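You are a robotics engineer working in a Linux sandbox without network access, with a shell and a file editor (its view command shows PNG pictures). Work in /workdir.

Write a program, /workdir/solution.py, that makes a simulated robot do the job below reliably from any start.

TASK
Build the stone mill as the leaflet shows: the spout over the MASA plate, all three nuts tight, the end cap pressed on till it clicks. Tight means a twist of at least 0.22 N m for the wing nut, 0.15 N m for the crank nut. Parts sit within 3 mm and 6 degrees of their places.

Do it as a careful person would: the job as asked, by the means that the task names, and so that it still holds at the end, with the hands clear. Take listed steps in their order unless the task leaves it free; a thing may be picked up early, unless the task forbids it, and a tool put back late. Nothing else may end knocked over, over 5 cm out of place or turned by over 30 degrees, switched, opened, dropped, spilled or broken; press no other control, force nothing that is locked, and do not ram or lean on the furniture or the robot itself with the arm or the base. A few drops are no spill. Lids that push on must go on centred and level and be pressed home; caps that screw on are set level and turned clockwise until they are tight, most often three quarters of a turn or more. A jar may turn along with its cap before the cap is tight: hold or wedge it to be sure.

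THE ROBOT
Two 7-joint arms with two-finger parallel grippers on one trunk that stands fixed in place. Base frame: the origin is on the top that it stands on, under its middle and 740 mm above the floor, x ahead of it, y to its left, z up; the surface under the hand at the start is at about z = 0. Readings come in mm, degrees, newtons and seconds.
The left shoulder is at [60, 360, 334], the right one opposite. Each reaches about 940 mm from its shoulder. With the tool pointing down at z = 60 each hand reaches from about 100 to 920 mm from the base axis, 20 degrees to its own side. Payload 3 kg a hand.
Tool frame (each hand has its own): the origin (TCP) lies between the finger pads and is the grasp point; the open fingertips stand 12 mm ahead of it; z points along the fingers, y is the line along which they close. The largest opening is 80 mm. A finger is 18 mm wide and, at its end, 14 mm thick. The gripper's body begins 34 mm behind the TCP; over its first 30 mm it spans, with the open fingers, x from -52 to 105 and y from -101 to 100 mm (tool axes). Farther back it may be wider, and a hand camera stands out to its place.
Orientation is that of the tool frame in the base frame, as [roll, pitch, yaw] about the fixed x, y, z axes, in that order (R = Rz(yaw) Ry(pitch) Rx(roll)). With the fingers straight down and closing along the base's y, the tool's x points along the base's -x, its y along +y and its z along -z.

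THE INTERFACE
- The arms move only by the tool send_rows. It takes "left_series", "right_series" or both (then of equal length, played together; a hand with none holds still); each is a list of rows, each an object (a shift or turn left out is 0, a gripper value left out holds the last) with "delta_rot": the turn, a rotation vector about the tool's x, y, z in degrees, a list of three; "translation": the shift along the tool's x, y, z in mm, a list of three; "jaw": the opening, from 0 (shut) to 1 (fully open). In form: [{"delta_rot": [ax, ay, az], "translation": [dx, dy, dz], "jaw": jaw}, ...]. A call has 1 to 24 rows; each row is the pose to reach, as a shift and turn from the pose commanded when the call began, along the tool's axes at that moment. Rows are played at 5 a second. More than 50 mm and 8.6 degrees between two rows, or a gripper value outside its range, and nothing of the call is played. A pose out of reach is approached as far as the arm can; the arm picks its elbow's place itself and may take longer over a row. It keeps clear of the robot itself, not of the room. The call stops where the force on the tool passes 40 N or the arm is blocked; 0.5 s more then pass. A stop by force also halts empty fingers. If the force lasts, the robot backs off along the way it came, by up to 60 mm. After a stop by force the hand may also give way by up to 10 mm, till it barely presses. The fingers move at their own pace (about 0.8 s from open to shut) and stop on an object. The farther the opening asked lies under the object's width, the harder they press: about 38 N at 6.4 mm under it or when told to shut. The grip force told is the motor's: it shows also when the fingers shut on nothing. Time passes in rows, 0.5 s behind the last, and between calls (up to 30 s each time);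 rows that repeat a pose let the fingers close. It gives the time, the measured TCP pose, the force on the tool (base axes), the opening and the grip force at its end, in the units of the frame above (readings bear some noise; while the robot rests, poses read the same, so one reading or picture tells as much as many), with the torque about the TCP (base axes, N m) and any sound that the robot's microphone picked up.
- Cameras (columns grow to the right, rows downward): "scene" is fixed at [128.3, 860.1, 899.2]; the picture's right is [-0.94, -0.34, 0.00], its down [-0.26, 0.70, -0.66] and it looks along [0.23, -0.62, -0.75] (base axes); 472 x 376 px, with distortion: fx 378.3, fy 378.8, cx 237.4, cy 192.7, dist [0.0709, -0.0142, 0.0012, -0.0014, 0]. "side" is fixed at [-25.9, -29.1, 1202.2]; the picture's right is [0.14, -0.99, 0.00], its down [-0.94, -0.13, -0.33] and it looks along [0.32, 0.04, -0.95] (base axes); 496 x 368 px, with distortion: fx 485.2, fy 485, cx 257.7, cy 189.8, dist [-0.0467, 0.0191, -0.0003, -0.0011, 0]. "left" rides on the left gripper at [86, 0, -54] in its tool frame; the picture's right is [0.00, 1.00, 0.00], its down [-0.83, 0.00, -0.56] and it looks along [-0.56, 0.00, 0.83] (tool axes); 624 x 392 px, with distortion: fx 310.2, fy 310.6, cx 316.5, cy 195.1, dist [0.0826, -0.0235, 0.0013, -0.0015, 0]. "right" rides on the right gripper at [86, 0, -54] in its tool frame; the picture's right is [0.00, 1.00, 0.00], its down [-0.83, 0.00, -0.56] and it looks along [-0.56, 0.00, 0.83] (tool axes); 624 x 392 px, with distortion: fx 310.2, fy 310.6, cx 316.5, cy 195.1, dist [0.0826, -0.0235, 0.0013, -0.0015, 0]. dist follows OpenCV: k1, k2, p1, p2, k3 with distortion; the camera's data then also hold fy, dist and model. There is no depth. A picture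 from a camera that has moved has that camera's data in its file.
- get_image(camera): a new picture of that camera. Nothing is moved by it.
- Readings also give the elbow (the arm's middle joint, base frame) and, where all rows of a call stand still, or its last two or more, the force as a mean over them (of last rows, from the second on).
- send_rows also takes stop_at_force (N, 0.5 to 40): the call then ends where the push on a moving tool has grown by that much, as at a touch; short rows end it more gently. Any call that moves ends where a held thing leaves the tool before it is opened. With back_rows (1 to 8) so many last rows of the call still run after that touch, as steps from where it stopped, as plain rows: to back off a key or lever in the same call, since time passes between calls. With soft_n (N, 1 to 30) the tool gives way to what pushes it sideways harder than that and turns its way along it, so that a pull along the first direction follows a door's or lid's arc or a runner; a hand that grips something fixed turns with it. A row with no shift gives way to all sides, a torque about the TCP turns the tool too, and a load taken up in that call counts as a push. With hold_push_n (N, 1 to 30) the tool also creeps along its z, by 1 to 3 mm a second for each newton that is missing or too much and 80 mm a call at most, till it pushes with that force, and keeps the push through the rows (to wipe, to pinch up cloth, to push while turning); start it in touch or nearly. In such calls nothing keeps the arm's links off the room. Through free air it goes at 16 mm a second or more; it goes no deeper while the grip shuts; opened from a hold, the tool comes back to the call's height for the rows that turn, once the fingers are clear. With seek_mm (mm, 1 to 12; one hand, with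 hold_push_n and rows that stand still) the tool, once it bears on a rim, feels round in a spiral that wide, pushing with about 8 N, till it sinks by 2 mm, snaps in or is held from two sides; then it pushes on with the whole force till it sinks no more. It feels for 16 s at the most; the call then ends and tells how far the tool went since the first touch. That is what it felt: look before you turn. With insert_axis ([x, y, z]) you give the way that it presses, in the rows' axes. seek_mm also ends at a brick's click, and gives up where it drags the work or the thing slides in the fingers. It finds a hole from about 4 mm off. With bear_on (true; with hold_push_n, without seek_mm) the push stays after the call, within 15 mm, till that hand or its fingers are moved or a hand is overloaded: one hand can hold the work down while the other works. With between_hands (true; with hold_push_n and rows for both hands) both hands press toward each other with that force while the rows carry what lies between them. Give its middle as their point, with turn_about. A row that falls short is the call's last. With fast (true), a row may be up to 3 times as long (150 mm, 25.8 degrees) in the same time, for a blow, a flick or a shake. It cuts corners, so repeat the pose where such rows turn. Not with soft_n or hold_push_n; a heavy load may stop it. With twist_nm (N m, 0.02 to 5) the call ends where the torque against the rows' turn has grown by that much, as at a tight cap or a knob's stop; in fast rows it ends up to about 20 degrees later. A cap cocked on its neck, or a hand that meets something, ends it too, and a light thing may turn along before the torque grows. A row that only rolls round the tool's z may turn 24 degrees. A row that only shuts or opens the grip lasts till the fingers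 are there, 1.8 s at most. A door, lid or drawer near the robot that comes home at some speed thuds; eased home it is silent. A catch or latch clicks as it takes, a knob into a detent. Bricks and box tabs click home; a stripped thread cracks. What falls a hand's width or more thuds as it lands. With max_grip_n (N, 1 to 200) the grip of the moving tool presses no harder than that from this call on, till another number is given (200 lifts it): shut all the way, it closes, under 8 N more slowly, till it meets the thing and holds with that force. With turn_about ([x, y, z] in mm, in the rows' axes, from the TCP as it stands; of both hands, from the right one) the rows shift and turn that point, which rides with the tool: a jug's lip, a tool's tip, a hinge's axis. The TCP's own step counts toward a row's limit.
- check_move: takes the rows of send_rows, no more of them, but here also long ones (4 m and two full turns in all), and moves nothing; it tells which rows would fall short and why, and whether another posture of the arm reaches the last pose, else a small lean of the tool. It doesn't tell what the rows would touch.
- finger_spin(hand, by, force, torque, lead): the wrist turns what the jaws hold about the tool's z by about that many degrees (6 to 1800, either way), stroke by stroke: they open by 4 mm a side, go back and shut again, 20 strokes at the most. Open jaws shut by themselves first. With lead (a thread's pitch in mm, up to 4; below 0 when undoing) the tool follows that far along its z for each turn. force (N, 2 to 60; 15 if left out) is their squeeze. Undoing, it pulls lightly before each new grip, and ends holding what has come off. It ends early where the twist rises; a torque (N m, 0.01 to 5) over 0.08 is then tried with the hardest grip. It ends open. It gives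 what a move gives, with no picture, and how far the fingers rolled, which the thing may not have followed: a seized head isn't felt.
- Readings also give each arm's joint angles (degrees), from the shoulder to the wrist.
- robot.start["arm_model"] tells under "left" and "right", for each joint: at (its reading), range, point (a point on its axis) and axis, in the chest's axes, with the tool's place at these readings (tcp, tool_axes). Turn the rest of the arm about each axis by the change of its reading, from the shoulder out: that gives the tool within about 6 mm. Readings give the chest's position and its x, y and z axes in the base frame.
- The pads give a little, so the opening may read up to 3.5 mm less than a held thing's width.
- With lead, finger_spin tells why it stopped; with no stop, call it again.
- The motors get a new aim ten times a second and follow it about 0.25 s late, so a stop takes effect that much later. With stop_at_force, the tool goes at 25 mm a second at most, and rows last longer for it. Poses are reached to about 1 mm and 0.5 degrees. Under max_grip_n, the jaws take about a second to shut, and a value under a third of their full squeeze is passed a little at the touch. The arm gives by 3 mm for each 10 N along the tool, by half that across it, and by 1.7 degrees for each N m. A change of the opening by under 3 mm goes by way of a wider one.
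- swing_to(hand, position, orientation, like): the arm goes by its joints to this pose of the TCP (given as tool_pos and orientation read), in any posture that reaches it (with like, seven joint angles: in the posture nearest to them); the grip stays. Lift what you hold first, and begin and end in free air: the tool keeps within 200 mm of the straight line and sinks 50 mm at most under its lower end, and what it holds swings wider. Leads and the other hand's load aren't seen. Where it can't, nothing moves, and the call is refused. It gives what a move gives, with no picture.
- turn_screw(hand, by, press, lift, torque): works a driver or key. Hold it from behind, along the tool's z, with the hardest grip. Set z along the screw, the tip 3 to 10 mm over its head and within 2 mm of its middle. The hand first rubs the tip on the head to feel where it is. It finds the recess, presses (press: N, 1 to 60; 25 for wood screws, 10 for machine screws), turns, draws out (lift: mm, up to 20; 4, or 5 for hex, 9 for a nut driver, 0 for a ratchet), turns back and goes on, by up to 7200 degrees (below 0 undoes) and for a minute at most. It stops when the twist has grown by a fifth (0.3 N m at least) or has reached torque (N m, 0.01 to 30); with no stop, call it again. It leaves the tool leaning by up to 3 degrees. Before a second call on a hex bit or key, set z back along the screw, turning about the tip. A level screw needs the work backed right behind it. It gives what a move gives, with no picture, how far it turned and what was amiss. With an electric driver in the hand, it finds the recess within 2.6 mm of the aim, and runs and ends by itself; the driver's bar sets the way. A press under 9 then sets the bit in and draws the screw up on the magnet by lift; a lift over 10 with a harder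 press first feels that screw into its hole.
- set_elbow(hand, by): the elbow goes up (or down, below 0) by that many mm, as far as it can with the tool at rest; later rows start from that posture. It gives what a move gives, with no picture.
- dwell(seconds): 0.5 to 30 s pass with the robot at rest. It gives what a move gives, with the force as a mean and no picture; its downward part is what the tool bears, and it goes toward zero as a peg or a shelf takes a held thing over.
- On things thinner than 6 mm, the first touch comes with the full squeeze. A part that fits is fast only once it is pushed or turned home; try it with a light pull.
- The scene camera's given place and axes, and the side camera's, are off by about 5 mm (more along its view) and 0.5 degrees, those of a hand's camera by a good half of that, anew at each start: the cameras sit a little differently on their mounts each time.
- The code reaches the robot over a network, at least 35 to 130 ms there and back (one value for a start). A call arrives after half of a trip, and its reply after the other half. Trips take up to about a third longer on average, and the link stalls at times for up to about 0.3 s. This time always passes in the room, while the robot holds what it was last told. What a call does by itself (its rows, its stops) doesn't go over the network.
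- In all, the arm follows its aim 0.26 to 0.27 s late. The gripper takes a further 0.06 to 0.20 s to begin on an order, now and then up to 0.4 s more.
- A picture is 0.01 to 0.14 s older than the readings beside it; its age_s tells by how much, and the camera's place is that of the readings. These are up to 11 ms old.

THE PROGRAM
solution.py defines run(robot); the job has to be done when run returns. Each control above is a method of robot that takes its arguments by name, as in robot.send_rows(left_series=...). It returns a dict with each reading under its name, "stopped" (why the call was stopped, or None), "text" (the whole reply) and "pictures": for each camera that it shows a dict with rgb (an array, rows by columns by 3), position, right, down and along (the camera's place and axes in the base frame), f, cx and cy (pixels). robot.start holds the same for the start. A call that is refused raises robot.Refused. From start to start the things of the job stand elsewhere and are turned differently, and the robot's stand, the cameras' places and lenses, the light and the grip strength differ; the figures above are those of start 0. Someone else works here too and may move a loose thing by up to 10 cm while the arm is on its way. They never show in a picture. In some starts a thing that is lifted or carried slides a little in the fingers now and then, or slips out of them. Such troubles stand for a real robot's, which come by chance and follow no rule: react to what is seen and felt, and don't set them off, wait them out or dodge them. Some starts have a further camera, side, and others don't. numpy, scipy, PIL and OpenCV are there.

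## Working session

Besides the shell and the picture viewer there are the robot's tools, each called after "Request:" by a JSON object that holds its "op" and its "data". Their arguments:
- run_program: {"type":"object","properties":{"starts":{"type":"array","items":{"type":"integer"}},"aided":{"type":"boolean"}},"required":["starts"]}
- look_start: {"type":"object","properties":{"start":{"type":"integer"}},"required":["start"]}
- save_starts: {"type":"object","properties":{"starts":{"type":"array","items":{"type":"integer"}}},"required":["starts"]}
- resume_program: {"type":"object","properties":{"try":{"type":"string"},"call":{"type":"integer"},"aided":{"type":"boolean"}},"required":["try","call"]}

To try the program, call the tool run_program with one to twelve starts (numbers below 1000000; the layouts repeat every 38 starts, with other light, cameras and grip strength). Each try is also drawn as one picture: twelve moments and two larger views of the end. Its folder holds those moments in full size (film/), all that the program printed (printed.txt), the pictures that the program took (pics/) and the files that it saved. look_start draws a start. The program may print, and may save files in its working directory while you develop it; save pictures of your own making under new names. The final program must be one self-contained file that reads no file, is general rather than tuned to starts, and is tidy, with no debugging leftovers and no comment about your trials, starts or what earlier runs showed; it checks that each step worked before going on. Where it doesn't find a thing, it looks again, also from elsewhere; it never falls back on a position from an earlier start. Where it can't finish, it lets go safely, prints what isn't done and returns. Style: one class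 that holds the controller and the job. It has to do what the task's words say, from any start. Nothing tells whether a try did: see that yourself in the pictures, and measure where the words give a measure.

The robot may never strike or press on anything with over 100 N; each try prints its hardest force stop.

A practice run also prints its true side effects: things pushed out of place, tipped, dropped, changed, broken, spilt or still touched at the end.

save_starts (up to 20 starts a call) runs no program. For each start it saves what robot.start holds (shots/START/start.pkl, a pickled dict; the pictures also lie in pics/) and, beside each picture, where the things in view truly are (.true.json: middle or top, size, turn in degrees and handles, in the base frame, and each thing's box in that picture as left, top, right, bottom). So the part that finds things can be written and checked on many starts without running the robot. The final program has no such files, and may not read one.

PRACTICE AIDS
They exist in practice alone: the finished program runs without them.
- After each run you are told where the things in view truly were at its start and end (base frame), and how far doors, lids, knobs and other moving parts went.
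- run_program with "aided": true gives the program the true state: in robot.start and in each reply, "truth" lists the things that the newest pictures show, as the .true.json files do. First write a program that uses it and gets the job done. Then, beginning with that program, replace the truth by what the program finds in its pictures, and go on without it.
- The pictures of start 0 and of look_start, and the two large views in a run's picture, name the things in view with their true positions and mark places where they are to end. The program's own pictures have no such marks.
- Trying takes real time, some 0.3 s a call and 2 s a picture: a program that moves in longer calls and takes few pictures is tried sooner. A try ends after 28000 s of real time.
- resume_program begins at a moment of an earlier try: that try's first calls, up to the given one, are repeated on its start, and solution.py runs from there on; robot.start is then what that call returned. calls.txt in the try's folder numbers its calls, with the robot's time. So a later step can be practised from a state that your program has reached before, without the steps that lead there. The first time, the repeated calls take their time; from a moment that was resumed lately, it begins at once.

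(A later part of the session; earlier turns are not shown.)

```bash
cd /workdir; cat src/m_motion.py; cat src/p_steps.py
```

```text
# ---------------------------------------------------------------- the controller and the job

Trouble = RuntimeError


class MillBuilder:
    HANDS = ("left", "right")

    def __init__(self, robot):
        self.robot = robot
        self.state = dict(robot.start)
        chest = shift(*self.state["chest position"])
        chest[:3, :3] = Rotation.from_matrix(np.array(self.state["chest axes"]).T).as_matrix()
        self.arms = {hand: make_arm(self.state["arm_model"][hand], chest) for hand in self.HANDS}
        self.stand = [(POLE, np.eye(4))] + [(PEDESTAL, shift(*arm.shoulder[:2])) for arm in self.arms.values()]
        self.guards = [(PEDESTAL_GUARD, pose) for _, pose in self.stand[1:]]
        self.mount = {hand: np.eye(4) for hand in self.HANDS}
        self.bias = {hand: np.eye(4) for hand in self.HANDS}
        self.aim = {hand: self.reading(hand) for hand in self.HANDS}
        self.load = {hand: None for hand in self.HANDS}
        self.sounds, self.shaken = [], False
        self.troubles = (Trouble, ValueError, robot.Refused)
        self.random = np.random.default_rng(0)
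        self.parts = {name: self.new_part(name) for name in ORDER}
        self.fixtures, self.unseen, self.clutter, self.wall, self.base = {}, [], None, 670.0, None

    # ------------------------------------------------------------ readings and single moves

    def call(self, control, **arguments):
        reply = getattr(self.robot, control)(**arguments)
        self.state.update(reply)
        self.sounds += [line for line in reply["text"].splitlines() if line.startswith("heard")]
        return reply

    def tool(self, hand):
        """The tool's pose, as the hand's camera last bore it out."""
        return self.bias[hand] @ self.reading(hand)

    def reading(self, hand):
        pose = shift(*self.state[hand + "_tool_pos"])
        pose[:3, :3] = Rotation.from_euler("xyz", self.state[hand + "_orientation"], degrees=True).as_matrix()
        return pose

    def joints(self, hand):
        return np.array(self.state[hand + "_joint angles"], float)

    def opening(self, hand):
        return float(self.state[hand + "_opening"])

    def gripping(self, hand):
        return self.opening(hand) > 1 and self.state[hand + "_grip_force"] > 3

    def other(self, hand):
        return self.HANDS[hand == "left"]

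    def look(self, hand):
        view = make_view(self.robot.get_image(camera=hand)["pictures"][hand], self.opening(hand))
        view.hand, view.reading = hand, self.reading(hand)
        view.camera = view.told @ self.mount[hand]
        self.bias[hand] = view.tool @ inv(view.reading)
        return view

    def play(self, hand, steps, opening=None, **options):
        """Plays poses given from the commanded pose; returns why the robot stopped, if it did."""
        rows = [dict(translation=six[:3].tolist(), delta_rot=six[3:].tolist()) for six in map(untwist, steps)]
        if opening is not None:
            for row, jaw in zip(rows, np.broadcast_to(opening, len(rows))):
                row["jaw"] = float(np.clip(jaw / 80, 0, 1))
        stopped = self.call("send_rows", **{hand + "_series": rows}, **options)["stopped"]
        self.expect(hand, None if stopped else self.aim[hand] @ steps[-1])
        return stopped

    def expect(self, hand, aim):
        """Keeps track of the commanded pose, which the arm reaches only to a millimetre or so."""
        held = aim is not None and norm(untwist(inv(aim) @ self.reading(hand))) < 5
        self.aim[hand] = aim if held else self.reading(hand)

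    def follow(self, hand, poses, opening=None, **options):
        """Moves through tool poses, one to a row; returns why the robot stopped, if it did."""
        for first in range(0, len(poses), 24):
            some = np.array(poses[first:first + 24])
            stopped = self.play(hand, inv(self.commanded(hand)) @ some, opening, **options)
            self.check_load(hand)
            if stopped:
                return stopped
            if norm(untwist(inv(self.tool(hand)) @ some[-1])) > 9 + 0.3 * norm(self.state[hand + "_force"]):
                raise Trouble(f"the {hand} arm fell short of its aim")
        return None

    def commanded(self, hand):
        return self.bias[hand] @ self.aim[hand]

    def glide(self, hand, *legs, **options):
        """Moves straight from pose to pose; each leg is a pose and the mm to go in a row."""
        poses = [self.commanded(hand)]
        for goal, pace in legs:
            start, way = poses[-1], untwist(inv(poses[-1]) @ goal)
            count = int(np.ceil(max(norm(way[:3]) / pace, norm(way[3:]) / 6, 1)))
            poses += [start @ twist(way * k / count) for k in range(1, count + 1)]
        return self.follow(hand, poses[1:], **options)

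    def bear_down(self, hand, poses, push, **options):
        """Plays the level part of the poses while the tool sinks or bears down with a steady push."""
        start, poses = self.aim[hand], inv(self.bias[hand]) @ np.array(poses)
        poses[:, 2, 3] = start[2, 3]
        stopped = self.play(hand, inv(start) @ poses, hold_push_n=push, insert_axis=(-start[2, :3]).tolist(), **options)
        self.expect(hand, None if stopped else raised(poses[-1], self.reading(hand)[2, 3] - start[2, 3]))
        self.check_load(hand)
        return stopped

    def check_load(self, hand):
        load = self.load[hand]
        if load:
            load.part.trail = load.part.trail[-1:] + [apply(self.carried(hand), load.part.shape.middle)]
            if self.opening(hand) < max(load.opening - 6, load.opening / 3):
                load.part.pose, self.load[hand] = None, None
                raise Trouble(f"the {load.part.name} slipped out of the fingers")

    def set_jaws(self, hand, opening, **options):
        return self.play(hand, [np.eye(4)], opening, **options)

    # ------------------------------------------------------------ room to move

    def bodies(self, without=()):
        held = [load.part.name for load in self.load.values() if load]
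        parts = [(part.shape, part.pose) for name, part in self.parts.items()
                 if part.pose is not None and name not in without and name not in held]
        return parts + list(self.fixtures.values())

    @contextmanager
    def avoiding(self, shape, pose):
        """Keeps the arms out of a space in which something unseen may stand."""
        self.unseen = [(shape, pose)]
        try:
            yield
        finally:
            self.unseen = []

    def gaps(self, middles, radii, bodies, floor=0.0):
        """The least gap between balls and the room, for each of n placings; unseen space counts as a small gap."""
        x, y, z = np.moveaxis(middles, -1, 0)
        gap = np.minimum(body_distance(bodies, middles, radii + 40), np.minimum(self.wall - x, z - floor))
        for ahead, aside, height in NEIGHBOURS if self.base is not None else ():
            sides = [self.base[0, 3] + ahead - x, aside - np.abs(y - self.base[1, 3]), z - height]
            gap = np.minimum(gap, np.max(sides, 0))
        if self.clutter:
            cells = np.moveaxis(middles - self.clutter.corner, -1, 0) / self.clutter.cell
            gap = np.minimum(gap, ndimage.map_coordinates(self.clutter.distances, cells, order=1, cval=1e3))
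        doubt = body_distance(self.unseen, middles, radii + 40) - radii
        return np.minimum(np.minimum(gap - radii, np.maximum(doubt, 7.6 + doubt / 20)).min(-1), 40)

    def hand_gaps(self, poses, openings):
        bodies = self.bodies() + self.stand
        return np.minimum(self.gaps(placed_balls(poses, HAND_BALLS), HAND_BALLS[:, 3], bodies + self.guards),
                          self.gaps(placed_fingers(poses, openings), FINGER_BALLS[:, 3], bodies))

    def robot_balls(self, hand, joints):
        arm = self.arms[hand]
        middles = np.concatenate([link_balls(arm, joints), placed_balls(tool_poses(arm, joints), HAND_HULL)], 1)
        return middles, np.r_[arm.balls[:, 3], HAND_HULL[:, 3]], np.r_[arm.ball_link, [6] * len(HAND_HULL)]

    def arm_gaps(self, hand, joints, partner=True):
        """The least gap between the arm's links and the room, its own trunk and the other arm."""
        middles, radii, links = self.robot_balls(hand, joints)
        moving, far, trunk = (links > 1) & (links < 6), links > 3, links == 1
        gap = self.gaps(middles[:, moving], radii[moving], self.bodies() + self.stand)
        from_pole = body_distance(self.stand[:1], middles[:, trunk], radii[trunk] + 40) - radii[trunk]
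        gap = np.minimum(gap, from_pole.min(1))
        gap = np.minimum(gap, ball_gaps(middles[:, far], radii[far], middles[:, trunk], radii[trunk]) + 4)
        apart = norm(middles[..., :2] - self.arms[self.other(hand)].shoulder[:2], axis=2) - radii
        gap = np.minimum(gap, np.where((links < 6) | (middles[..., 2] > 215), apart - KEEP_OFF, 40).min(1))
        if partner:
            others, other_radii, _ = self.robot_balls(self.other(hand), self.joints(self.other(hand))[None])
            gap = np.minimum(gap, ball_gaps(middles, radii, others, other_radii) - 10)
        return gap

    def travel_gaps(self, hand, joints):
        poses = tool_poses(self.arms[hand], joints)
        gap = np.minimum(self.arm_gaps(hand, joints), self.hand_gaps(poses, self.opening(hand)))
        load = self.load[hand]
        if load:
            balls = load.part.kind.balls
            middles = placed_balls(poses @ load.pose, balls)
            others, radii, _ = self.robot_balls(self.other(hand), self.joints(self.other(hand))[None])
            gap = np.minimum(gap, self.gaps(middles, balls[:, 3], self.bodies() + self.stand))
            gap = np.minimum(gap, ball_gaps(middles, balls[:, 3], others, radii))
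        return gap

    def postures(self, hand, chains, partner=False):
        """The best joints for each chain of poses (n, k, 4, 4) that the arm can follow, and their costs."""
        arm, count = self.arms[hand], len(chains)
        seeds = posture_seeds(arm, chains[:, 0])
        owner = np.repeat(np.arange(count), seeds.shape[1])
        joints, reached = solve_joints(arm, chains[owner, 0], seeds.reshape(-1, 7), comfort=0.5)
        owner, joints = owner[reached], joints[reached]
        first, cost = joints, np.zeros(len(owner))
        for k in range(chains.shape[1]):
            if not len(owner):
                break
            moved, reached = solve_joints(arm, chains[owner, k], joints, rounds=6 * (k > 0))
            gap = self.arm_gaps(hand, moved, partner)
            cost = np.maximum(cost, posture_cost(arm, moved) + (np.maximum(30 - gap, 0) / 20) ** 2)
            good = reached & (gap > 8) & (joint_room(arm, moved).min(1) > 3) & (np.abs(moved - joints).max(1) < 50)
            owner, joints, first, cost = owner[good], moved[good], first[good], cost[good]
        across = np.maximum(-arm.side * chains[owner, 0, 1, 3] - 80, 0)
        cost = cost + np.abs(first - self.joints(hand)).sum(1) / 2000 + across / 100
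        best, costs = np.zeros((count, 7)), np.full(count, np.inf)
        for k in np.argsort(-cost):
            best[owner[k]], costs[owner[k]] = first[k], cost[k]
        return best, costs

    def passable(self, hand, ends, end_gaps, margin):
        """Whether the straight way between two postures keeps the margin, or near an end at least that end's room."""
        way = np.linspace(*ends, int(np.abs(ends[1] - ends[0]).max() / 2) + 3)[1:-1]
        needed = np.minimum((np.array(end_gaps) - 2 + 0.8 * np.abs(way[:, None] - ends).max(2)).min(1), margin)
        return all((self.travel_gaps(hand, way[k::4]) > needed[k::4]).all() for k in (2, 0, 1, 3) if k < len(way))

    def retreat(self, hand, joints, margin, height):
        """Postures that lead in small steps from a tight place to where there is room, and up to the height."""
        arm, way, step = self.arms[hand], [joints], np.zeros(7)
        least = self.travel_gaps(hand, joints[None])[0]
        lacks = [max(margin + 4 - least, 0) + max(height - tool_poses(arm, joints)[0, 2, 3], 0) / 8]
        while lacks[-1] > 0 and len(way) < min(40, np.argmin(lacks) + 12):
            lift = solve_joints(arm, raised(tool_poses(arm, way[-1]), 14), way[-1][None], 6, 0.1)[0][0] - way[-1]
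            scatter = self.random.normal(size=(60, 7)) * np.tile(np.arange(20), 3)[:, None] / 7
            steps = np.repeat([lift, step, 0 * step], 20, 0) + scatter
            steps *= 5 / np.maximum(np.abs(steps).max(1, keepdims=True), 5)
            tries = np.clip(way[-1] + steps, np.minimum(arm.easy[0], joints), np.maximum(arm.easy[1], joints))
            gaps = self.travel_gaps(hand, tries)
            heights = np.minimum(tool_poses(arm, tries)[:, 2, 3], height + 300)
            needed = min(least, margin + 4) - 1
            ranks = np.r_[np.argsort(100 * (gaps < needed) - np.minimum(gaps, margin + 6) - heights / 8)[:8], 0]
            passing = np.linspace(way[-1], tries[ranks], 5)[1:].reshape(-1, 7)
            best = ranks[np.argmax(np.minimum(self.travel_gaps(hand, passing).reshape(4, -1).min(0), needed - 1))]
            step = tries[best] - way[-1]
            way.append(tries[best])
            lacks.append(max(margin + 4 - gaps[best], 0) + max(height - heights[best], 0) / 8)
        return way[:np.argmin(lacks) + 1]

    def connect(self, hand, ends, margin, rounds):
        """The shortest waypoints between two roomy postures in a growing net of further ones, or None."""
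        arm, nodes, checked, fresh, lifted = self.arms[hand], list(ends), {}, [], ends
        margin = min(margin, self.travel_gaps(hand, ends).min() - 3)

        def passable(i, j):
            if (i, j) not in checked:
                checked[i, j] = checked[j, i] = self.passable(hand, np.array([nodes[i], nodes[j]]), (40, 40), margin)
            return checked[i, j]

        for height in (70, 150, 240):
            lifted = solve_joints(arm, raised(tool_poses(arm, ends), height), lifted, comfort=0.3)[0]
            fresh += list(lifted)
        bearings = -arm.side * np.degrees(np.arctan2(*(tool_poses(arm, ends)[:, :2, 3] - arm.shoulder[:2]).T[::-1]))
        fresh += [np.r_[bearing, READY, spin] for bearing in (*bearings, 0) for spin in ends[:, 6]]
        for _ in range(rounds):
            fresh = np.clip(fresh, *arm.easy)
            nodes += list(fresh[self.travel_gaps(hand, fresh) > margin + 2])
            lengths = norm((np.array(nodes)[:, None] - nodes) * (1, 1, 1, 1, 0.6, 0.6, 0.3), axis=2) ** 1.1 + 15
            for _ in range(80):
                for pair in (pair for pair, good in checked.items() if not good):
                    lengths[pair] = 0
                way, before = [0], dijkstra(lengths, indices=1, return_predecessors=True)[1]
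                while before[way[-1]] >= 0:
                    way.append(before[way[-1]])
                if len(way) == 1:
                    break
                if all(passable(i, j) for i, j in zip(way, way[1:])):
                    return [nodes[k] for k in way]
            pairs = np.array(nodes)[self.random.integers(len(nodes), size=(2, 40))]
            fresh = between_points(*pairs, self.random.uniform(0, 0.5, (40, 1))) + self.random.normal(0, 15, (40, 7))
        return None

    def plan_path(self, hand, goal):
        """Joint waypoints from here to the goal that keep clear of everything, or None."""
        ends = np.array([self.joints(hand), goal])
        if self.passable(hand, ends, self.travel_gaps(hand, ends), 28):
            return [goal]
        for margin, height, rounds in ((28, 0, 1), (28, 280, 2), (20, 380, 3), (14, 330, 5)):
            head, tail = (self.retreat(hand, end, margin, height) for end in ends)
            middle = self.connect(hand, np.array([head[-1], tail[-1]]), margin, rounds)
            if middle:
                break
        else:
            return None
        nodes = np.array(head[:-1] + middle + tail[-2::-1])
        gaps, way = self.travel_gaps(hand, nodes), [0]
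        while way[-1] < len(nodes) - 1:
            pairs = ([way[-1], k] for k in range(len(nodes) - 1, way[-1] + 1, -1))
            way.append(next((pair[1] for pair in pairs if self.passable(hand, nodes[pair], gaps[pair], margin)),
                            way[-1] + 1))
        return list(nodes[way[1:]])

    def swing(self, hand, goal):
        """Goes straight to these joints, in legs so plain that the robot takes that very way; tells if it got there."""
        way = np.linspace(self.joints(hand), goal, int(np.abs(goal - self.joints(hand)).max() / 3) + 2)
        poses = tool_poses(self.arms[hand], way)
        places, at = poses[:, :3, 3], 0
        while at < len(way) - 1:
            end = at + 1
            for k in range(at + 2, len(way)):
                leg = places[at:k + 1]
                if (k - at > (12 if leg[:, 2].min() < 300 else 30) or leg[:, 2].min() < min(leg[0, 2], leg[-1, 2]) - 20
                        or norm(leg - np.linspace(leg[0], leg[-1], len(leg)), axis=1).max() > 90):
                    break
                end = k
            angles = Rotation.from_matrix(poses[end, :3, :3]).as_euler("xyz", degrees=True)
            try:
                stopped = self.call("swing_to", hand=hand, position=places[end].tolist(), orientation=angles.tolist(),
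                                    like=way[end].tolist())["stopped"]
                self.expect(hand, None if stopped else poses[end])
            except self.robot.Refused:
                end = min(end, at + 8)
                fine = tool_poses(self.arms[hand], np.linspace(way[at], way[end], 3 * (end - at) + 1))
                stopped = self.play(hand, inv(fine[0]) @ fine[1:])
            self.check_load(hand)
            if stopped:
                raise Trouble(f"the {hand} arm was stopped on its way: {stopped}")
            reached, meant = link_balls(self.arms[hand], np.array([self.joints(hand), way[end]]))
            if norm(reached - meant, axis=1).max() > 30:
                return False
            at = end
        return True

    def travel(self, hand, goal):
        """Takes the arm to these joints, first sending the other arm away unless it holds something."""
        if not (self.load[self.other(hand)] or self.gripping(self.other(hand))):
            self.park(self.other(hand))
        pose = tool_poses(self.arms[hand], goal)[0]
        for _ in range(5):
            path = self.plan_path(hand, goal)
            if path is None:
                break
            if all(self.swing(hand, joints) for joints in path) or norm(untwist(inv(self.reading(hand)) @ pose)) < 3:
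                return
        raise Trouble(f"there is no free way for the {hand} arm")

    def parked(self, hand):
        return np.abs(self.joints(hand)[:6] - np.r_[-65, READY]).max() < 12

    def park(self, hand):
        """Folds the arm away to its own side."""
        goal = np.r_[-65, READY, np.clip(self.joints(hand)[6], -120, 30)]
        if not self.parked(hand):
            all(self.swing(hand, joints) for joints in self.plan_path(hand, goal) or ())

    def reach(self, hands, choices, costs):
        """Takes the best suited hand to the best of several tool poses; returns that hand, if any gets there."""
        choices, ways = np.array(choices), []
        for hand in hands:
            room = self.hand_gaps(choices, self.opening(hand))
            fits = np.flatnonzero(room > 10)
            if len(fits):
                joints, effort = self.postures(hand, choices[fits, None])
                effort += costs[fits] + (40 - room[fits]) / 20 + np.abs(joints - self.joints(hand)).max(1) / 100
                effort += 0.7 * self.parked(hand) + np.maximum(-self.arms[hand].side * choices[fits, 1, 3], 0) / 150
                ways.append((effort.min(), hand, joints[effort.argmin()]))
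        for effort, hand, joints in sorted(ways, key=lambda way: way[0]):
            if np.isfinite(effort):
                with suppress(Trouble):
                    self.travel(hand, joints)
                    return hand
        return None

    # ------------------------------------------------------------ where each part belongs

    def on_spindle(self, height):
        """The pose on the spindle's axis at this height; the spindle leans until the bush is in."""
        spindle = self.parts["spindle"]
        return (spindle.pose if spindle.seated else raised(self.base, SPINDLE_FOOT)) @ shift(z=height - SPINDLE_FOOT)

    def step_for(self, part):
        """The poses in which the part is let go, and the way down to them from where it first meets its mate.

        The way is a list of points that rise; short tells how far the part slides on by itself.
        """
        name, mill, top = part.sort, self.base, SPINDLE_FOOT + SPINDLE.high[2]
        runner, crank = self.parts["runner stone"], self.parts["crank"]
        short = part.kind.short
        if name == "wing nut":
            taken = [other.pose[:3, 3] for other in self.parts.values() if other.sort == name and other.seated]
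            posts = [mill @ shift(0, y, 160) for y in (POST_Y, -POST_Y)]
            seat = next(post for post in posts if all(norm(post[:3, 3] - place) > 50 for place in taken))
            way = [seat @ shift(z=5.5)]
        elif name in ON_PIN:
            pin = crank.pose @ shift(-CRANK_ARM)
            seat, way = pin @ shift(z=GRIP_FOOT if name == "grip" else 66), [pin @ shift(z=CRANK.high[2])]
        elif name in ("trough", "bed stone", "spindle"):
            height, entry = {"trough": (18, 34), "bed stone": (21.5, 42), "spindle": (SPINDLE_FOOT, 52)}[name]
            seat, way = raised(mill, height), [raised(mill, entry)]
        elif name == "hopper":
            seat = shift(*runner.pose[:2, 3], 79.5)
            way = [raised(seat, top - 79.5)]
        elif name == "bridge":
            seat, way = raised(mill, 140) @ turn(z=90), [raised(mill, 168), self.on_spindle(184), self.on_spindle(top)]
        elif name == "bush":
            seat, way = raised(mill, 140), [raised(mill, 154), self.on_spindle(160), self.on_spindle(top)]
        else:
            height = {"runner stone": 51.5, "feed worm": 66, "crank": CRANK_FOOT, "crank nut": top - 5}[name]
            seat, way = self.on_spindle(height + short), [self.on_spindle(top)]
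        period = {"spindle": 5, "crank": 90, "wing nut": 15}.get(name, part.kind.period or 15)
        way = np.array([pose[:3, 3] for pose in [seat] + way])
        return Record(poses=[seat @ turn(z=angle) for angle in range(0, 360, period)], way=way, short=short,
                      free={"hopper": 95, "spindle": 16, "bed stone": 7}.get(name, 0),
                      rise={"trough": 170, "spindle": 130}.get(name, way[-1, 2] + 16) - seat[2, 3])
```

```bash
cd /workdir; cat src/b_parts.py src/f_kinds.py; sed -n 270,280p src/q_work.py
```

```text
# ---------------------------------------------------------------- the parts

def bore(profile, make=lathe, through=True):
    """A hole that opens upward and, if through, downward too."""
    (low, first), (high, last) = profile[0], profile[-1]
    return make([(low - 20, first)] * through + list(profile) + [(high + 20, last)], hole=True)


def post(y):
    return [lathe([(18, 15.7), (21.5, 15.7), (29, 9), (133, 8.7), (136.4, 10.8), (140, 10.8)], y=y),
            lathe([(140, 3.9), (164, 3.9), (165, 3.1)], y=y)]


def wing(side):
    return loft([(3.2, side * 7.5, 1.5, 2, 0), (11.3, side * 11.5, 5.5, 2, 0), (14.8, side * 13, 5, 2, 0),
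                 (20.7, side * 15.3, 2.5, 2, 0)])


POST_Y = 112
BASE = solid(block((-85, 85), (-135, 135), (0, 18)), square([(18, 16), (31, 16)]), square([(31, 14.8), (34, 14.8)]),
             *post(POST_Y), *post(-POST_Y),
             bore([(4, 6.35), (31, 6.35)], through=False), bore([(31, 7.4), (34, 7.4)], through=False),
             *[lathe([(18, 5.5), (19, 5.3)], x, y) for x, y in product((-68, 68), (-118, 118))])
TROUGH = solid(lathe([(0, 79.6), (24, 79.6)]), block((-108, -70), (-21, 21), (0, 24)),
               bore([(3.5, 76.6), (24, 76.6)], through=False), block((-130, -60), (-18, 18), (3.5, 24, 44), hole=True),
               bore([(0, 16.5), (3.5, 16.5)], square))
BED = solid(lathe([(0, 55.1), (30.2, 55.1)]), bore([(0, 16.7), (30.2, 16.7)], square))
SPINDLE = solid(lathe([(0, 4.5), (2.5, 6), (49, 6)]), square([(49, 6), (122, 6), (124, 5)]),
                lathe([(124, 6), (162, 6)]),
                square([(162, 4.2), (178, 4.2)]), lathe([(178, 3), (190, 3)]))
RUNNER = solid(lathe([(0, 55), (22.7, 55), (25.9, 49.1), (26.7, 26)]), lathe([(26, 25.9), (42.4, 25.9), (43.6, 24)]),
               bore([(0, 21), (43.6, 21)]), block((-21.5, 21.5), (-4.9, 4.9), (2, 13.9)),
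               square([(2, 10.3), (14, 10.3)]),
               bore([(2, 7.1), (14, 7.1)], square))
WORM = solid(lathe([(0, 11.05), (50, 11.05)]), bore([(0, 6.65), (50, 6.65)], square))
HOPPER = solid(lathe([(0, 29.5), (18.5, 29.5), (50, 58.9), (54, 58.9)]),
               bore([(0, 26.3), (18.5, 26.3), (50, 54.4), (54, 54.4)]))
BRIDGE = solid(block((-125.5, 125.5), (-13, 13), (0, 12)), lathe([(0, 21), (12, 21)]), bore([(0, 9.1), (12, 9.1)]),
               *[lathe([(z, 4.1) for z in (-20, 0, 12, 32)], x, hole=True) for x in (-POST_Y, POST_Y)])
BUSH = solid(lathe([(0, 7.8), (2.5, 7.8)]), lathe([(2.5, 9), (13, 9)]), lathe([(13, 14), (22, 14)]),
             bore([(0, 6.2), (22, 6.2)]))
WING_NUT = solid(lathe([(0, 8.9), (12, 7.55)]), wing(1), wing(-1), bore([(0, 4.1), (12, 4.1)]))
CRANK_ARM = 75.5
CRANK = solid(lathe([(0, 12), (18, 12)]), block((-CRANK_ARM, 0), (-8, 8), (0, 9.3)),
              lathe([(0, 12), (9.3, 12)], -CRANK_ARM), lathe([(9.3, 3.75), (72.3, 3.75), (73.3, 2.8)], -CRANK_ARM),
              bore([(0, 4.5), (18, 4.5)], square))
CRANK_NUT = solid(lathe([(0, 8.5), (5.5, 8.5)]), lathe([(5.5, 13), (16, 13)]), bore([(0, 3), (16, 3)]))
GRIP_PROFILE, GRIP_FOOT = np.array([(0, 10.5), (8, 12.6), (28, 13.8), (47, 12.3), (55.3, 10.5)]), 9.5
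GRIP = solid(lathe(GRIP_PROFILE), bore([(0, 5), (55.3, 5)]))
CRANK_WITH_GRIP = solid(lathe(GRIP_PROFILE + (GRIP_FOOT, 0), -CRANK_ARM), *CRANK.lofts)
CAP = solid(lathe([(0, 8.4), (1.2, 9.4), (13.6, 9.4), (15.8, 5.7)]))
LEAFLET = solid(block((-96, 96), (-210, 210), (0, 3)), loft([(0, -94, 2, 210, 0), (265, 56, 2, 210, 0)]),
                loft([(0, 0, 90, 140, 0), (200, 25, 5, 140, 0)]))
SPINDLE_FOOT, CRANK_FOOT = 4.0, 163.7
NUT_HOME = {"wing nut": 151.7, "crank nut": 182.3}
NUT_LEAD = {"wing nut": 1.25, "crank nut": 1.0}
NUT_TWIST = {"wing nut": 0.4, "crank nut": 0.32}
ON_PIN = ("grip", "end cap")
DROOP = 4.0
UNSEEN = solid(block((150, 900), (-1200, 1400), (0, 280)))
NEIGHBOURS = ((-250, 610, 110), (60, 690, 280), (-250, 860, 250))
ORDER = ("trough", "bed stone", "spindle", "runner stone", "feed worm", "hopper", "bridge", "bush", "first wing nut",
         "second wing nut", "crank", "crank nut", "grip", "end cap")
KEEP_FREE = solid(block((-150, 110), (-135, 135), (0, 50)))


# ---------------------------------------------------------------- the kinds of parts and how to hold them

def pinch(point, azimuth, lean, width, cost=0.0, spare=11, roll=0.0, exact=True):
    """A grasp in a part's frame. The fingers close across the azimuth; a positive lean lifts the camera.

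    A grasp that is not exact serves only to move the part about on the table.
    """
    pose = shift(*point) @ turn(z=azimuth) @ turn(x=roll) @ turn(y=lean) @ DOWN
    return Record(pose=pose, width=width, opening=min(width + spare, 80), offset=0.0, cost=cost, exact=exact)


def over(floor, lean):
    """The height of the tool when its leaning fingertips are just over a floor."""
    return floor + TIP * np.cos(np.radians(lean)) + 9 * abs(np.sin(np.radians(lean)))


def lowest_tip(tool):
    return tool[2, 3] + TIP * tool[2, 2] - 9 * abs(tool[2, 0])


def round_pinches(floor, width, leans, exact_leans, step=15, x=0, cost=0.0):
    return [pinch((x, 0, over(floor, lean)), azimuth, lean, width, cost + abs(lean) / 25, exact=lean in exact_leans)
            for azimuth, lean in product(range(0, 360, step), leans)]


def turned(grasp, angle):
    return Record(**{**vars(grasp), "pose": turn(z=angle) @ grasp.pose})


def spindle_pinches(places, width, spare):
    return [turned(pinch((np.sign(lean) * (over(1.6, 90 - abs(lean)) - 6), 0, z), 0, lean, width,
                         abs(z - 95) / 12 + abs(lean) / 60, spare), angle)
            for angle, z, lean in product(range(0, 360, 90), places, (-90, -75, -60, -48, 68, 78, 90))]


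def filling(shape):
    """Balls that cover the shape, for keeping it clear of things while it is carried."""
    step = np.clip(norm(shape.high - shape.low) / 14, 5, 13)
    axes = [np.linspace(low + 2, high - 2, int((high - low) / step) + 2) for low, high in zip(shape.low, shape.high)]
    points = np.array(list(product(*axes)))
    points = points[distance(shape, points) < 0.45 * step]
    return np.c_[points, np.full(len(points), 0.4 * step)]


def kind(shape, colours, level, period, grasps, outline_period=None, rest=np.eye(4)):
    """level is the height at which it shows best; period is the turn that leaves it as it was, 0 if any does."""
    return Record(shape=shape, colours=colours, level=level, period=period, grasps=grasps, rest=rest, righted=[],
                  balls=filling(shape), outline_period=period if outline_period is None else outline_period)


def resting(shape, attitude):
    """The pose with this attitude in which the shape touches the table, with its middle over the origin."""
    skin = np.vstack([outline(piece, section, 3)[0] for piece in shape.lofts if not piece.hole
                      for section in piece.sections])
    pose = shift(*-apply(attitude, shape.middle)) @ attitude
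    return raised(pose, -apply(pose, skin)[:, 2].min())


def tipped(sort, angle, spin=0, point=None, width=None, reversible=False):
    """A kind as it lies when it has tipped over by the angle, to be pinched at the point or else as usual.

    Let go in a righted pose, it stands up, or falls on its side if it was upside down.
    """
    tilts = [angle, max(angle - 78, 0)] + [angle + 78] * reversible
    rest, *righted = (resting(sort.shape, turn(y=tilt) @ turn(z=spin)) for tilt in tilts)
    grasps = [pinch(apply(rest, point), side, lean, width, abs(lean) / 50, 14)
              for side, lean in product(SIDES, range(-42, 55, 6))] if point else []
    for grasp in grasps:
        grasp.pose = inv(rest) @ grasp.pose
        for pose in (rest, righted[0], rest):
            grasp.pose = inv(pose) @ raised(pose @ grasp.pose, max(1.5 - lowest_tip(pose @ grasp.pose), 0))
    return Record(**{**vars(sort), "rest": rest, "righted": righted, "grasps": grasps or sort.grasps, "period": 360,
                     "leeway": sort.leeway if angle == 180 else (3, 3, 2), "level": apply(rest, sort.shape.middle)[2],
                     "outline_period": sort.outline_period if angle == 180 else 180 if reversible else 360})


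SIDES = (0, 180)
LEANS = (0, 20, -20, 40, -40, 55)
KINDS = {
    "trough": kind(TROUGH, (GREY,), 12, 360, [
        turned(pinch((0, 78.1, over(5.5, lean)), side, lean, 3, abs(lean) / 20, 24), angle)
        for angle, side, lean in product(range(120, 421, 10), SIDES, (0, 20, -20))]),
    "runner stone": kind(RUNNER, (GREY, RED), 26, 90, [
        *round_pinches(29, 52, (42, 62), (42, 62), 5, cost=-1.5), *round_pinches(29, 52, (0, 20), ())], 0),
    "bed stone": kind(BED, (GREY,), 26, 90, [
        turned(pinch((0, 35.5, over(14.5, lean)), side, lean, 38, abs(lean) / 15, 14), angle)
        for angle, side, lean in product(range(0, 360, 90), SIDES, (0, 12, -12))], 0),
    "hopper": kind(HOPPER, (GREY,), 42, 0, [
        turned(pinch((0, 52.5, 48), side, lean, 3, abs(lean) / 20, 50, 39 if side else -39), angle)
        for angle, side, lean in product(range(0, 360, 15), SIDES, (0, 20, -20))]),
    "bridge": kind(BRIDGE, (RED,), 12, 180, [
        pinch((x, 0, over(2, lean)), side, lean, 26, abs(lean) / 30 + abs(x) / 40)
        for x, side, lean in product((-55, -45, -35, 35, 45, 55), SIDES, (0, 15, -15, 30, -30))]),
    "spindle": kind(SPINDLE, (GREY,), 12, 90, spindle_pinches((97, 108), 12, 11), 360, shift(-95, 0, 6) @ turn(y=90)),
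    "crank": kind(CRANK, (RED,), 12, 360, [
        pinch((x, 0, over(floor, lean)), side, lean, width, abs(lean) / 25 + (x == 0) / 2)
        for (x, floor, width), side, lean in product(((-30, 1.8, 16), (0, 3, 24)), SIDES, LEANS)]
        + round_pinches(42, 7.6, LEANS, (), 30, -CRANK_ARM, 2)),
    "feed worm": kind(WORM, (GREY,), 42, 90, [
        *round_pinches(30, 25, (44, 56), (44, 56), 5, cost=-1.5), *round_pinches(24, 25, LEANS, ())], 0),
    "grip": kind(GRIP, (HANDLE,), 42, 0, round_pinches(28, 26, LEANS, (0, 20, -20))),
    "bush": kind(BUSH, (BRASS, GLARE), 12, 0, round_pinches(14.3, 28, LEANS, (0,))),
    "crank nut": kind(CRANK_NUT, (BRASS, GLARE), 12, 0, round_pinches(5, 26, LEANS, (0,))),
    "wing nut": kind(WING_NUT, (GREY,), 12, 180, round_pinches(3.5, 16, LEANS, (0,), 180) + [
        turned(grasp, 90) for grasp in round_pinches(6, 36, LEANS, (), 180, cost=1)]),
    "end cap": kind(CAP, (GREY,), 12, 0, round_pinches(2, 19, LEANS, (0, 20, -20))),
}
RAKES = [pinch((0, 26, over(3, lean)), -90 if lean > 0 else 90, lean, 50, abs(lean) / 20)
         for lean in (-5, -15, -25, 15, 30, 40)]
TUGS = spindle_pinches((4, 15, 35, 55, 130, 150, 165), 12, 7) + spindle_pinches((174, 183), 8.4, 7)
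DRAWS = {"bridge": [([turned(grasp, side) for grasp in RAKES], shift(y=way if side else -way))
                    for side, way in product(SIDES, (45, 70))],
         "spindle": [(TUGS, shift(z=way)) for way in (-130, -85, 85, 130)]}
FORKS = [pinch((-CRANK_ARM, 0, 30), 180 * (lean > 0) + skew, lean, 7.6, abs(skew) / 40, 28)
         for lean, skew in product((60, 75, 90, -48, -60, -75, -90), (0, 20, -20, 40, -40))]
NUT_STROKE, HANDY_CRANK_YAW = 52, 112
TIPPED = {
    "feed worm": [(90, 0, (0, 0, 25), 25, True)],
    "grip": [(90, 0, (0, 0, 27.6), 27, True)],
    "hopper": [(60,), (180, 0, (0, 0, 5), 59)],
    "bush": [(angle, 0, (0, 0, 17), 28) for angle in (68, 90, 180)],
    "crank nut": [(angle, 0, (0, 0, 11), 26) for angle in (90, 180)],
    "end cap": [(angle, 0, (0, 0, 8), 19) for angle in (90, 180)],
    "wing nut": [(97, 90, (0, 0, 17), 35), (51, 0, (0, 0, 6), 16), (180, 0, (0, 0, 6), 16)],
    "crank": [(97, spin, (-CRANK_ARM, 0, 45), 7.6) for spin in (90, -90)],
}
# Degrees by which a part is rocked when it sticks, and by how much a grasp on it may slide, turn and be set off.
SLACKS = {"trough": 1.2, "bed stone": 1.5, "runner stone": 10, "feed worm": 8, "crank": 8, "bridge": 0.5}
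LEEWAYS = {"spindle": (18, 5, 25), "bridge": (8, 5, 20), "wing nut": (3, 25, 25), "trough": (3, 4, 0),
           "bed stone": (2, 3, 0), "hopper": (2, 4, 0), "crank": (3, 5, 0), "runner stone": (3, 15, 8),
           "feed worm": (4.5, 15, 4), "grip": (4.5, 15, 3)}

for name, sort in KINDS.items():
    sort.push = {"runner stone": 4, "feed worm": 4, "grip": 5, "bush": 4}.get(name, 3)
    sort.slack, sort.leeway = SLACKS.get(name, 0), LEEWAYS.get(name, (5, 15, 25))
    sort.pivot = 5 if name in ("trough", "spindle", "crank", "bridge", "bed stone", "hopper") else 1
    sort.square = {"runner stone": 124, "feed worm": 126, "crank": 182}.get(name)
    sort.short = {"runner stone": 7, "feed worm": 2.5}.get(name, 0)
    sort.tipped = [tipped(sort, *way) for way in TIPPED.get(name, ())]


def spiral(radius, slack, phase):
    """Offsets (x, y, turn) that wind out to the radius and come back to the middle, while they rock by the slack."""
    count = int(np.clip(6 * radius + 2, 10, 22))
    shares = np.sqrt(np.arange(1, count + 1) / count)
    angles = phase + shares * min(count * 2.6 / radius, 2 * np.pi * radius / 0.9)
    out = np.c_[radius * shares * np.cos(angles), radius * shares * np.sin(angles),
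                slack * np.sin(np.arange(1, count + 1) * 2 * np.pi / count)]
    return np.vstack([out, 0.4 * out[-1], np.zeros(3)])


def part_span(shape):
    return (shape.high - shape.low)[:2].max()


def like_poses(pose, sort):
    """The poses in which a part of this kind looks and fits the same."""
    return [pose @ turn(z=angle) for angle in range(0, 360, sort.period or 30)]
            self.parts["spindle"].pose = self.parts["spindle"].pose @ turn(z=30)
        raise Trouble(f"the {load.part.name} would not go down")

    def seat(self, part, move):
        """Takes the held part to its seat; returns the pose that it is to have there."""
        hand, step = move.hand, self.step_for(part)
        seat, view = self.carry(move, [move.pose] if part.sort == "crank" else step.poses, step.rise)
        for height, options in ((10, {}), (3, dict(stop_at_force=8))):
            self.sight_mate(self.localise(view or self.check_hold(self.look(hand))))
            step, view = self.step_for(part), None
            seat = min(step.poses, key=lambda pose: norm(untwist(inv(seat) @ pose)))
```

```bash
cd /workdir; cat src/o_plan.py
```

```text
    # ------------------------------------------------------------ choosing a hand and a grasp

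    def grasp_gaps(self, part, poses, tools, openings, rise):
        """The room that the hand has on its way up from each tool pose, with the part left at each pose."""
        seated = [other for other in self.parts.values() if other.seated and other is not part]
        near = [(other.shape, other.pose) for other in seated]
        loose = self.bodies([other.name for other in seated + [part]]) + self.stand
        itself, back = [(part.shape, np.eye(4))], inv(poses)
        gap = np.full(len(tools), 40.0)
        for height in np.linspace(0, rise, int(rise / 20) + 2):
            rows = np.flatnonzero(gap > 0)
            if not len(rows):
                break
            placed = raised(tools[rows], height)
            local, fingers = back[rows] @ placed, placed_fingers(placed, openings[rows])
            snug = np.min([body_distance(near, fingers, 10), fingers[..., 2],
                           body_distance(itself, placed_fingers(local, openings[rows]), 10)], 0) - FINGER_BALLS[:, 3]
            from_room = self.gaps(placed_balls(placed, HAND_BALLS), HAND_BALLS[:, 3], near + loose + self.guards)
            from_part = (body_distance(itself, placed_balls(local, HAND_BALLS), 60) - HAND_BALLS[:, 3]).min(1)
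            gap[rows] = np.min([gap[rows], 100 * snug.min(1), self.gaps(fingers, FINGER_BALLS[:, 3], loose, -50),
                                from_room, from_part + 3], 0)
        return gap

    def stations(self, part, poses, grasps, rise):
        """How hard it is for each hand to come down on the part at each pose with each grasp, and its joints above."""
        poses, size = np.array(poses), (2, len(poses), len(grasps))
        tools = (poses[:, None] @ np.array([grasp.pose for grasp in grasps])).reshape(-1, 4, 4)
        _, first, same = np.unique(np.round(tools.reshape(-1, 16) * 100 + 0.123), True, True, axis=0)
        openings = np.array([grasp.opening for grasp in grasps])[first % len(grasps)]
        gap = self.grasp_gaps(part, poses[first // len(grasps)], tools[first], openings, rise)
        roomy = np.flatnonzero(gap > 2)
        joints, costs = np.zeros((2, len(first), 7)), np.full((2, len(first)), np.inf)
        heights = np.linspace(rise, 0, int(rise / 70) + 2)
        chains = np.stack([raised(tools[first[roomy]], height) for height in heights], 1)
        for k, hand in enumerate(self.HANDS if len(roomy) else ()):
            joints[k, roomy], costs[k, roomy] = self.postures(hand, chains)
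        costs += (np.clip(14 - gap, 0, 20) / 7) ** 2
        for hand, tool in part.shunned:
            apart = inv(tool) @ tools[first]
            unlike = norm(apart[:, :3, 3], axis=1) / 60 + 3 * (3 - apart[:, :3, :3].trace(0, 1, 2))
            costs[self.HANDS.index(hand)] += 3 * np.exp(-unlike)
        return Record(poses=poses, grasps=grasps, costs=costs[:, same].reshape(size),
                      joints=joints[:, same].reshape(*size, 7))

    @staticmethod
    def varied(part, grasp, change):
        """The grasp slid, turned, set off and leaned by shares of its leeway; it draws the part along as it shuts."""
        tool = part.pose @ grasp.pose
        play = 0.15 if part.sort == "wing nut" and grasp.width > 30 else 1
        slide, spin, offset, lean = change * (*part.kind.leeway, 25) * (1, play, play, 1)
        moved = tool @ turn(y=lean)
        middle = tool[:3, 3] + slide * (1 + norm(moved[:2, 2])) * unit(np.cross(tool[:3, 1], (0, 0, 1)))
        moved = shift(*middle) @ turn(z=spin) @ shift(*-tool[:3, 3]) @ moved @ shift(y=offset)
        moved = raised(moved, lowest_tip(tool) - lowest_tip(moved))
        opening = min(max(grasp.opening - 4, grasp.width + 6) + 2 * abs(offset), 80)
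        return Record(pose=inv(part.pose) @ moved, width=grasp.width, opening=opening, offset=offset, exact=False,
                      cost=1 + tilt_of(moved @ DOWN) / 30 + abs(offset) / 15 + abs(change[0]))

    def holds(self, part):
        """The handiest ways to take the part where it lies; if the usual grasps are hard, roomier ones are bred."""
        rise = self.pick_rise(part)
        usual = self.handiest(self.stations(part, [part.pose], part.kind.grasps, rise), 12)
        if self.least_cost(usual) < 5.5:
            return usual
        upper = [grasp for grasp in part.kind.grasps if (part.pose @ grasp.pose)[2, 2] < -0.3]
        parents, grasps = self.random.integers(len(upper), size=1200), []
        changes = self.random.uniform(-1, 1, (1200, 4))
        changes[::2, 2] = 0
        for spread in (0.4, 0.3, 0.2, 0.12, 0.06, 0):
            brood = [self.varied(part, upper[k], change) for k, change in zip(parents, changes)]
            gap = self.grasp_gaps(part, np.array([part.pose] * len(brood)),
                                  np.array([part.pose @ grasp.pose for grasp in brood]),
                                  np.array([grasp.opening for grasp in brood]), rise)
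            roomiest = np.argsort(-np.minimum(gap, 10), kind="stable")[:100]
            grasps += [brood[k] for k in roomiest]
            parents = np.repeat(parents[roomiest], 12)
            changes = np.clip(np.repeat(changes[roomiest], 12, 0) + self.random.normal(0, spread, (1200, 4)), -1, 1)
        return self.handiest(self.stations(part, [part.pose], usual.grasps + grasps, rise), 12)

    def plan_rake(self, part):
        """The best way to draw a part to where it can be grasped: the bridge from behind, the spindle by an end."""
        moves, rise, balls = [], self.pick_rise(part), part.kind.balls
        for rakes, way in DRAWS[part.sort]:
            there = part.pose @ way
            starts, ends = (self.stations(part, [pose], rakes, rise) for pose in (part.pose, there))
            room = self.gaps(placed_balls(there[None], balls), balls[:, 3],
                             self.bodies([part.name]) + self.stand, -500)[0]
            after = min(self.least_cost(self.stations(part, [there], part.kind.grasps, rise)), 20)
            after += max(10 - room, 0) if room > 0 else np.inf
            moves.append(self.best_transfer(starts, ends, self.transfer_costs(starts, ends) + after, False))
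        return min(moves, key=lambda move: move.cost)

    @staticmethod
    def least_cost(stations):
        return (stations.costs + [grasp.cost for grasp in stations.grasps]).min(initial=np.inf)

    @staticmethod
    def handiest(stations, count):
        """The same stations with only the grasps that suit them best."""
        costs = stations.costs.min((0, 1)) + [grasp.cost for grasp in stations.grasps]
        keep = [k for k in np.argsort(costs)[:count] if np.isfinite(costs[k])]
        return Record(poses=stations.poses, grasps=[stations.grasps[k] for k in keep],
                      costs=stations.costs[:, :, keep], joints=stations.joints[:, :, keep])

    @staticmethod
    def transfer_costs(starts, ends):
        """The cost of each transfer, by hand, pose at the start, pose at the end and grasp."""
        swivel = np.abs(starts.joints[:, :, None] - ends.joints[:, None])[..., [2, 4]].sum(-1) / 150
        return starts.costs[:, :, None] + ends.costs[:, None] + swivel + [grasp.cost for grasp in starts.grasps]

    def best_transfer(self, starts, ends, costs, final):
        h, _, i, k = np.unravel_index(costs.argmin(), costs.shape)
        return Record(hand=self.HANDS[h], grasp=starts.grasps[k], pose=ends.poses[i], cost=costs.min(), final=final,
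                      pick_joints=starts.joints[h, 0, k], place_joints=ends.joints[h, i, k])

    def pick_rise(self, part):
        if part.on_mill:
            return max(self.step_for(part).way[-1, 2] + 16 - part.pose[2, 3], 30)
        return max(60.0, apply(part.pose, part.kind.balls[:, :3])[:, 2].max() + 15)

    def seat_stations(self, part, step):
        ends = self.handiest(self.stations(part, step.poses, [g for g in part.kind.grasps if g.exact], step.rise), 300)
        if part.sort == "spindle":
            ends.costs += np.array([wrap(yaw_of(pose) - HANDY_CRANK_YAW, 90) / 20 for pose in step.poses])[:, None] ** 2
        if part.sort == "crank":
            costs = np.array([max(self.plan_pair(pose @ turn(z=drift)).cost for drift in (-8, 3))
                              for pose in step.poses])
            ends.costs += 2 * (np.minimum(costs, 25) - min(costs.min(), 25))[:, None]
        return ends

    def plan_direct(self, part, ends):
        starts = self.stations(part, [part.pose], ends.grasps, self.pick_rise(part))
        return self.best_transfer(starts, ends, self.transfer_costs(starts, ends), True)

    def plan_carry(self, hand, poses, rise, grasp=None):
        """The best transfer of the held part to one of the poses, as it sits in the fingers or in the given grasp."""
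        load, side = self.load[hand], self.HANDS.index(hand)
        grasp = grasp or Record(**{**vars(load.grasp), "pose": inv(load.pose)})
        spots = self.stations(load.part, poses, [grasp], rise)
        joints = spots.joints[side, :, 0]
        costs = spots.costs[side, :, 0] + np.abs(joints - self.joints(hand))[:, [2, 4]].sum(1) / 150
        return Record(hand=hand, grasp=grasp, pose=poses[costs.argmin()],
                      place_joints=joints[costs.argmin()], cost=costs.min())

    def free_poses(self, part):
        """Poses on the open table in which the part can be put down, in groups by place, the handiest first."""
        spots = table_grid((160, 600), (self.base[1, 3] - 500, self.base[1, 3] + 440), 25).reshape(-1, 3)
        yaws = range(0, part.kind.outline_period or part.kind.period or 1, 15 if part.kind.period == 90 else 30)
        poses = np.array([[shift(*spot) @ turn(z=yaw) @ part.kind.rest for yaw in yaws] for spot in spots])
        balls = part.kind.balls[::max(1, len(part.kind.balls) // 40)]
        bodies = self.bodies([part.name]) + self.stand + [(KEEP_FREE, self.base)]
        middles = placed_balls(poses.reshape(-1, 4, 4), balls)
        room = self.gaps(middles, balls[:, 3] + 20, bodies, -500).reshape(len(spots), -1)
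        costs = np.hypot(spots[:, 0] - 400, (spots[:, 1] - part.pose[1, 3] / 2) / 2) / 150 - room.max(1) / 15
        chosen = []
        for k in np.argsort(costs):
            if room[k].max() > 0 and all(norm(spots[k] - spots[other]) > 90 for other in chosen):
                chosen.append(k)
        return [poses[k, room[k] > 0] for k in chosen[:10]]

    def plan_relay(self, part, ends):
        """The best transfer to a spot on the table from which the seat can be reached, with the cost of both ways."""
        starts, ends, best = self.holds(part), self.handiest(ends, 16), Record(cost=np.inf)
        for tried, poses in enumerate(self.free_poses(part) if starts.grasps else ()):
            halts = self.stations(part, poses, ends.grasps, self.pick_rise(part))
            onward = self.transfer_costs(halts, ends).min((0, 2, 3))
            for k in np.argsort(onward)[:3]:
                if onward[k] < best.cost:
                    spots = self.stations(part, like_poses(poses[k], part.kind), starts.grasps, 40)
                    relay = self.best_transfer(starts, spots, self.transfer_costs(starts, spots) + onward[k], False)
                    best = min(best, relay, key=lambda transfer: transfer.cost)
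            if best.cost < starts.costs.min() + ends.costs.min() + 4 + tried:
                break
        return best

    def plan_pair(self, crank):
        """The best postures for one hand to turn the crank nut while the other forks the pin of this crank."""
        nut = shift(*self.base[:2, 3], NUT_HOME["crank nut"]) @ turn(z=yaw_of(crank))
        grasps = [pinch((0, 0, over(5, 0)), side, 0, 26) for side in SIDES]
        rolls = np.array([[raised(nut @ grasp.pose, 50)]
                          + [nut @ grasp.pose @ turn(z=share * NUT_STROKE) for share in (0, 0.8, 0, -0.8)]
                          for grasp in grasps])
        lunges = np.array([[crank @ fork.pose @ shift(z=-back) for back in (70, 0)] for fork in FORKS])
        room = np.minimum(*(self.hand_gaps(lunges[:, k], FORKS[0].opening) for k in (0, 1)))
        best = Record(cost=np.inf)
        for hand, helper in (self.HANDS, self.HANDS[::-1]):
            above, turn_costs = self.postures(hand, rolls)
            behind, fork_costs = self.postures(helper, lunges)
            fork_costs = fork_costs + [fork.cost for fork in FORKS] + np.where(room > 4, 0, np.inf)
            for i, k in product(np.flatnonzero(turn_costs < np.inf), np.flatnonzero(fork_costs < np.inf)):
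                turning = solve_joints(self.arms[hand], rolls[i], np.tile(above[i], (5, 1)), 8)[0]
                forking = solve_joints(self.arms[helper], lunges[k], np.tile(behind[k], (2, 1)), 8)[0]
                gap = min(self.partner_gap(hand, turning, joints) for joints in forking)
                cost = turn_costs[i] + fork_costs[k] + (max(25 - gap, 0) / 10) ** 2
                if gap > 8 and cost < best.cost:
                    best = Record(hand=hand, helper=helper, grasp=grasps[i], pose=nut, pick_joints=above[i],
                                  fork=FORKS[k], fork_joints=behind[k], cost=cost)
        return best

    def partner_gap(self, hand, joints, other_joints):
        """The least gap between the arm at any of these joints and the other arm; their links are given more room."""
        sets = []
        for arm, some in ((self.arms[hand], joints), (self.arms[self.other(hand)], other_joints[None])):
            sets += [np.concatenate([link_balls(arm, some), placed_balls(tool_poses(arm, some), HAND_BALLS)], 1),
                     np.r_[arm.balls[:, 3] + 20, HAND_BALLS[:, 3]]]
        return ball_gaps(*sets).min()

    def righting_stations(self, part):
        """Where and how a part that has tipped over can be let go so that it stands up."""
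        spots = [apply(poses[0], part.shape.middle)[:2] for poses in self.free_poses(part)[:5]]
        poses = [shift(*spot) @ turn(z=yaw) @ pose
                 for spot, yaw, pose in product(spots, range(0, 360, 30), part.kind.righted)]
        grasps = [grasp for grasp in part.kind.grasps if (part.kind.rest @ grasp.pose)[2, 2] < -0.55]
        return self.handiest(self.stations(part, poses, grasps, 40), 300)

    def plan_transfer(self, part, ends):
        """The best way to take the part to one of the stations, or else to a spot from which there is one."""
        if not ends.grasps:
            raise Trouble(f"no hand can take the {part.name} to its place")
        best = self.plan_direct(part, ends)
        if best.cost > ends.costs.min() + 6 + 6 * part.relays:
            relay = self.plan_relay(part, ends)
            best = relay if relay.cost + 3 < best.cost else best
        return best

    def worst_neighbour(self, part):
        """The loose part nearby without which this one would be the easiest to take, or else the nearest, if any."""
        ranks, middle = [], apply(part.pose, part.shape.middle)
        for other in self.parts.values():
            if other is not part and other.pose is not None and not (other.seated or other.on_mill):
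                pose, other.pose = other.pose, None
                away = distance(other.shape, apply(inv(pose), [middle]))[0]
                ranks += [(self.hold_cost(part), away, other)] if away < 150 else []
                other.pose = pose
        return min(ranks, key=lambda rank: rank[:2])[2] if ranks else None
```

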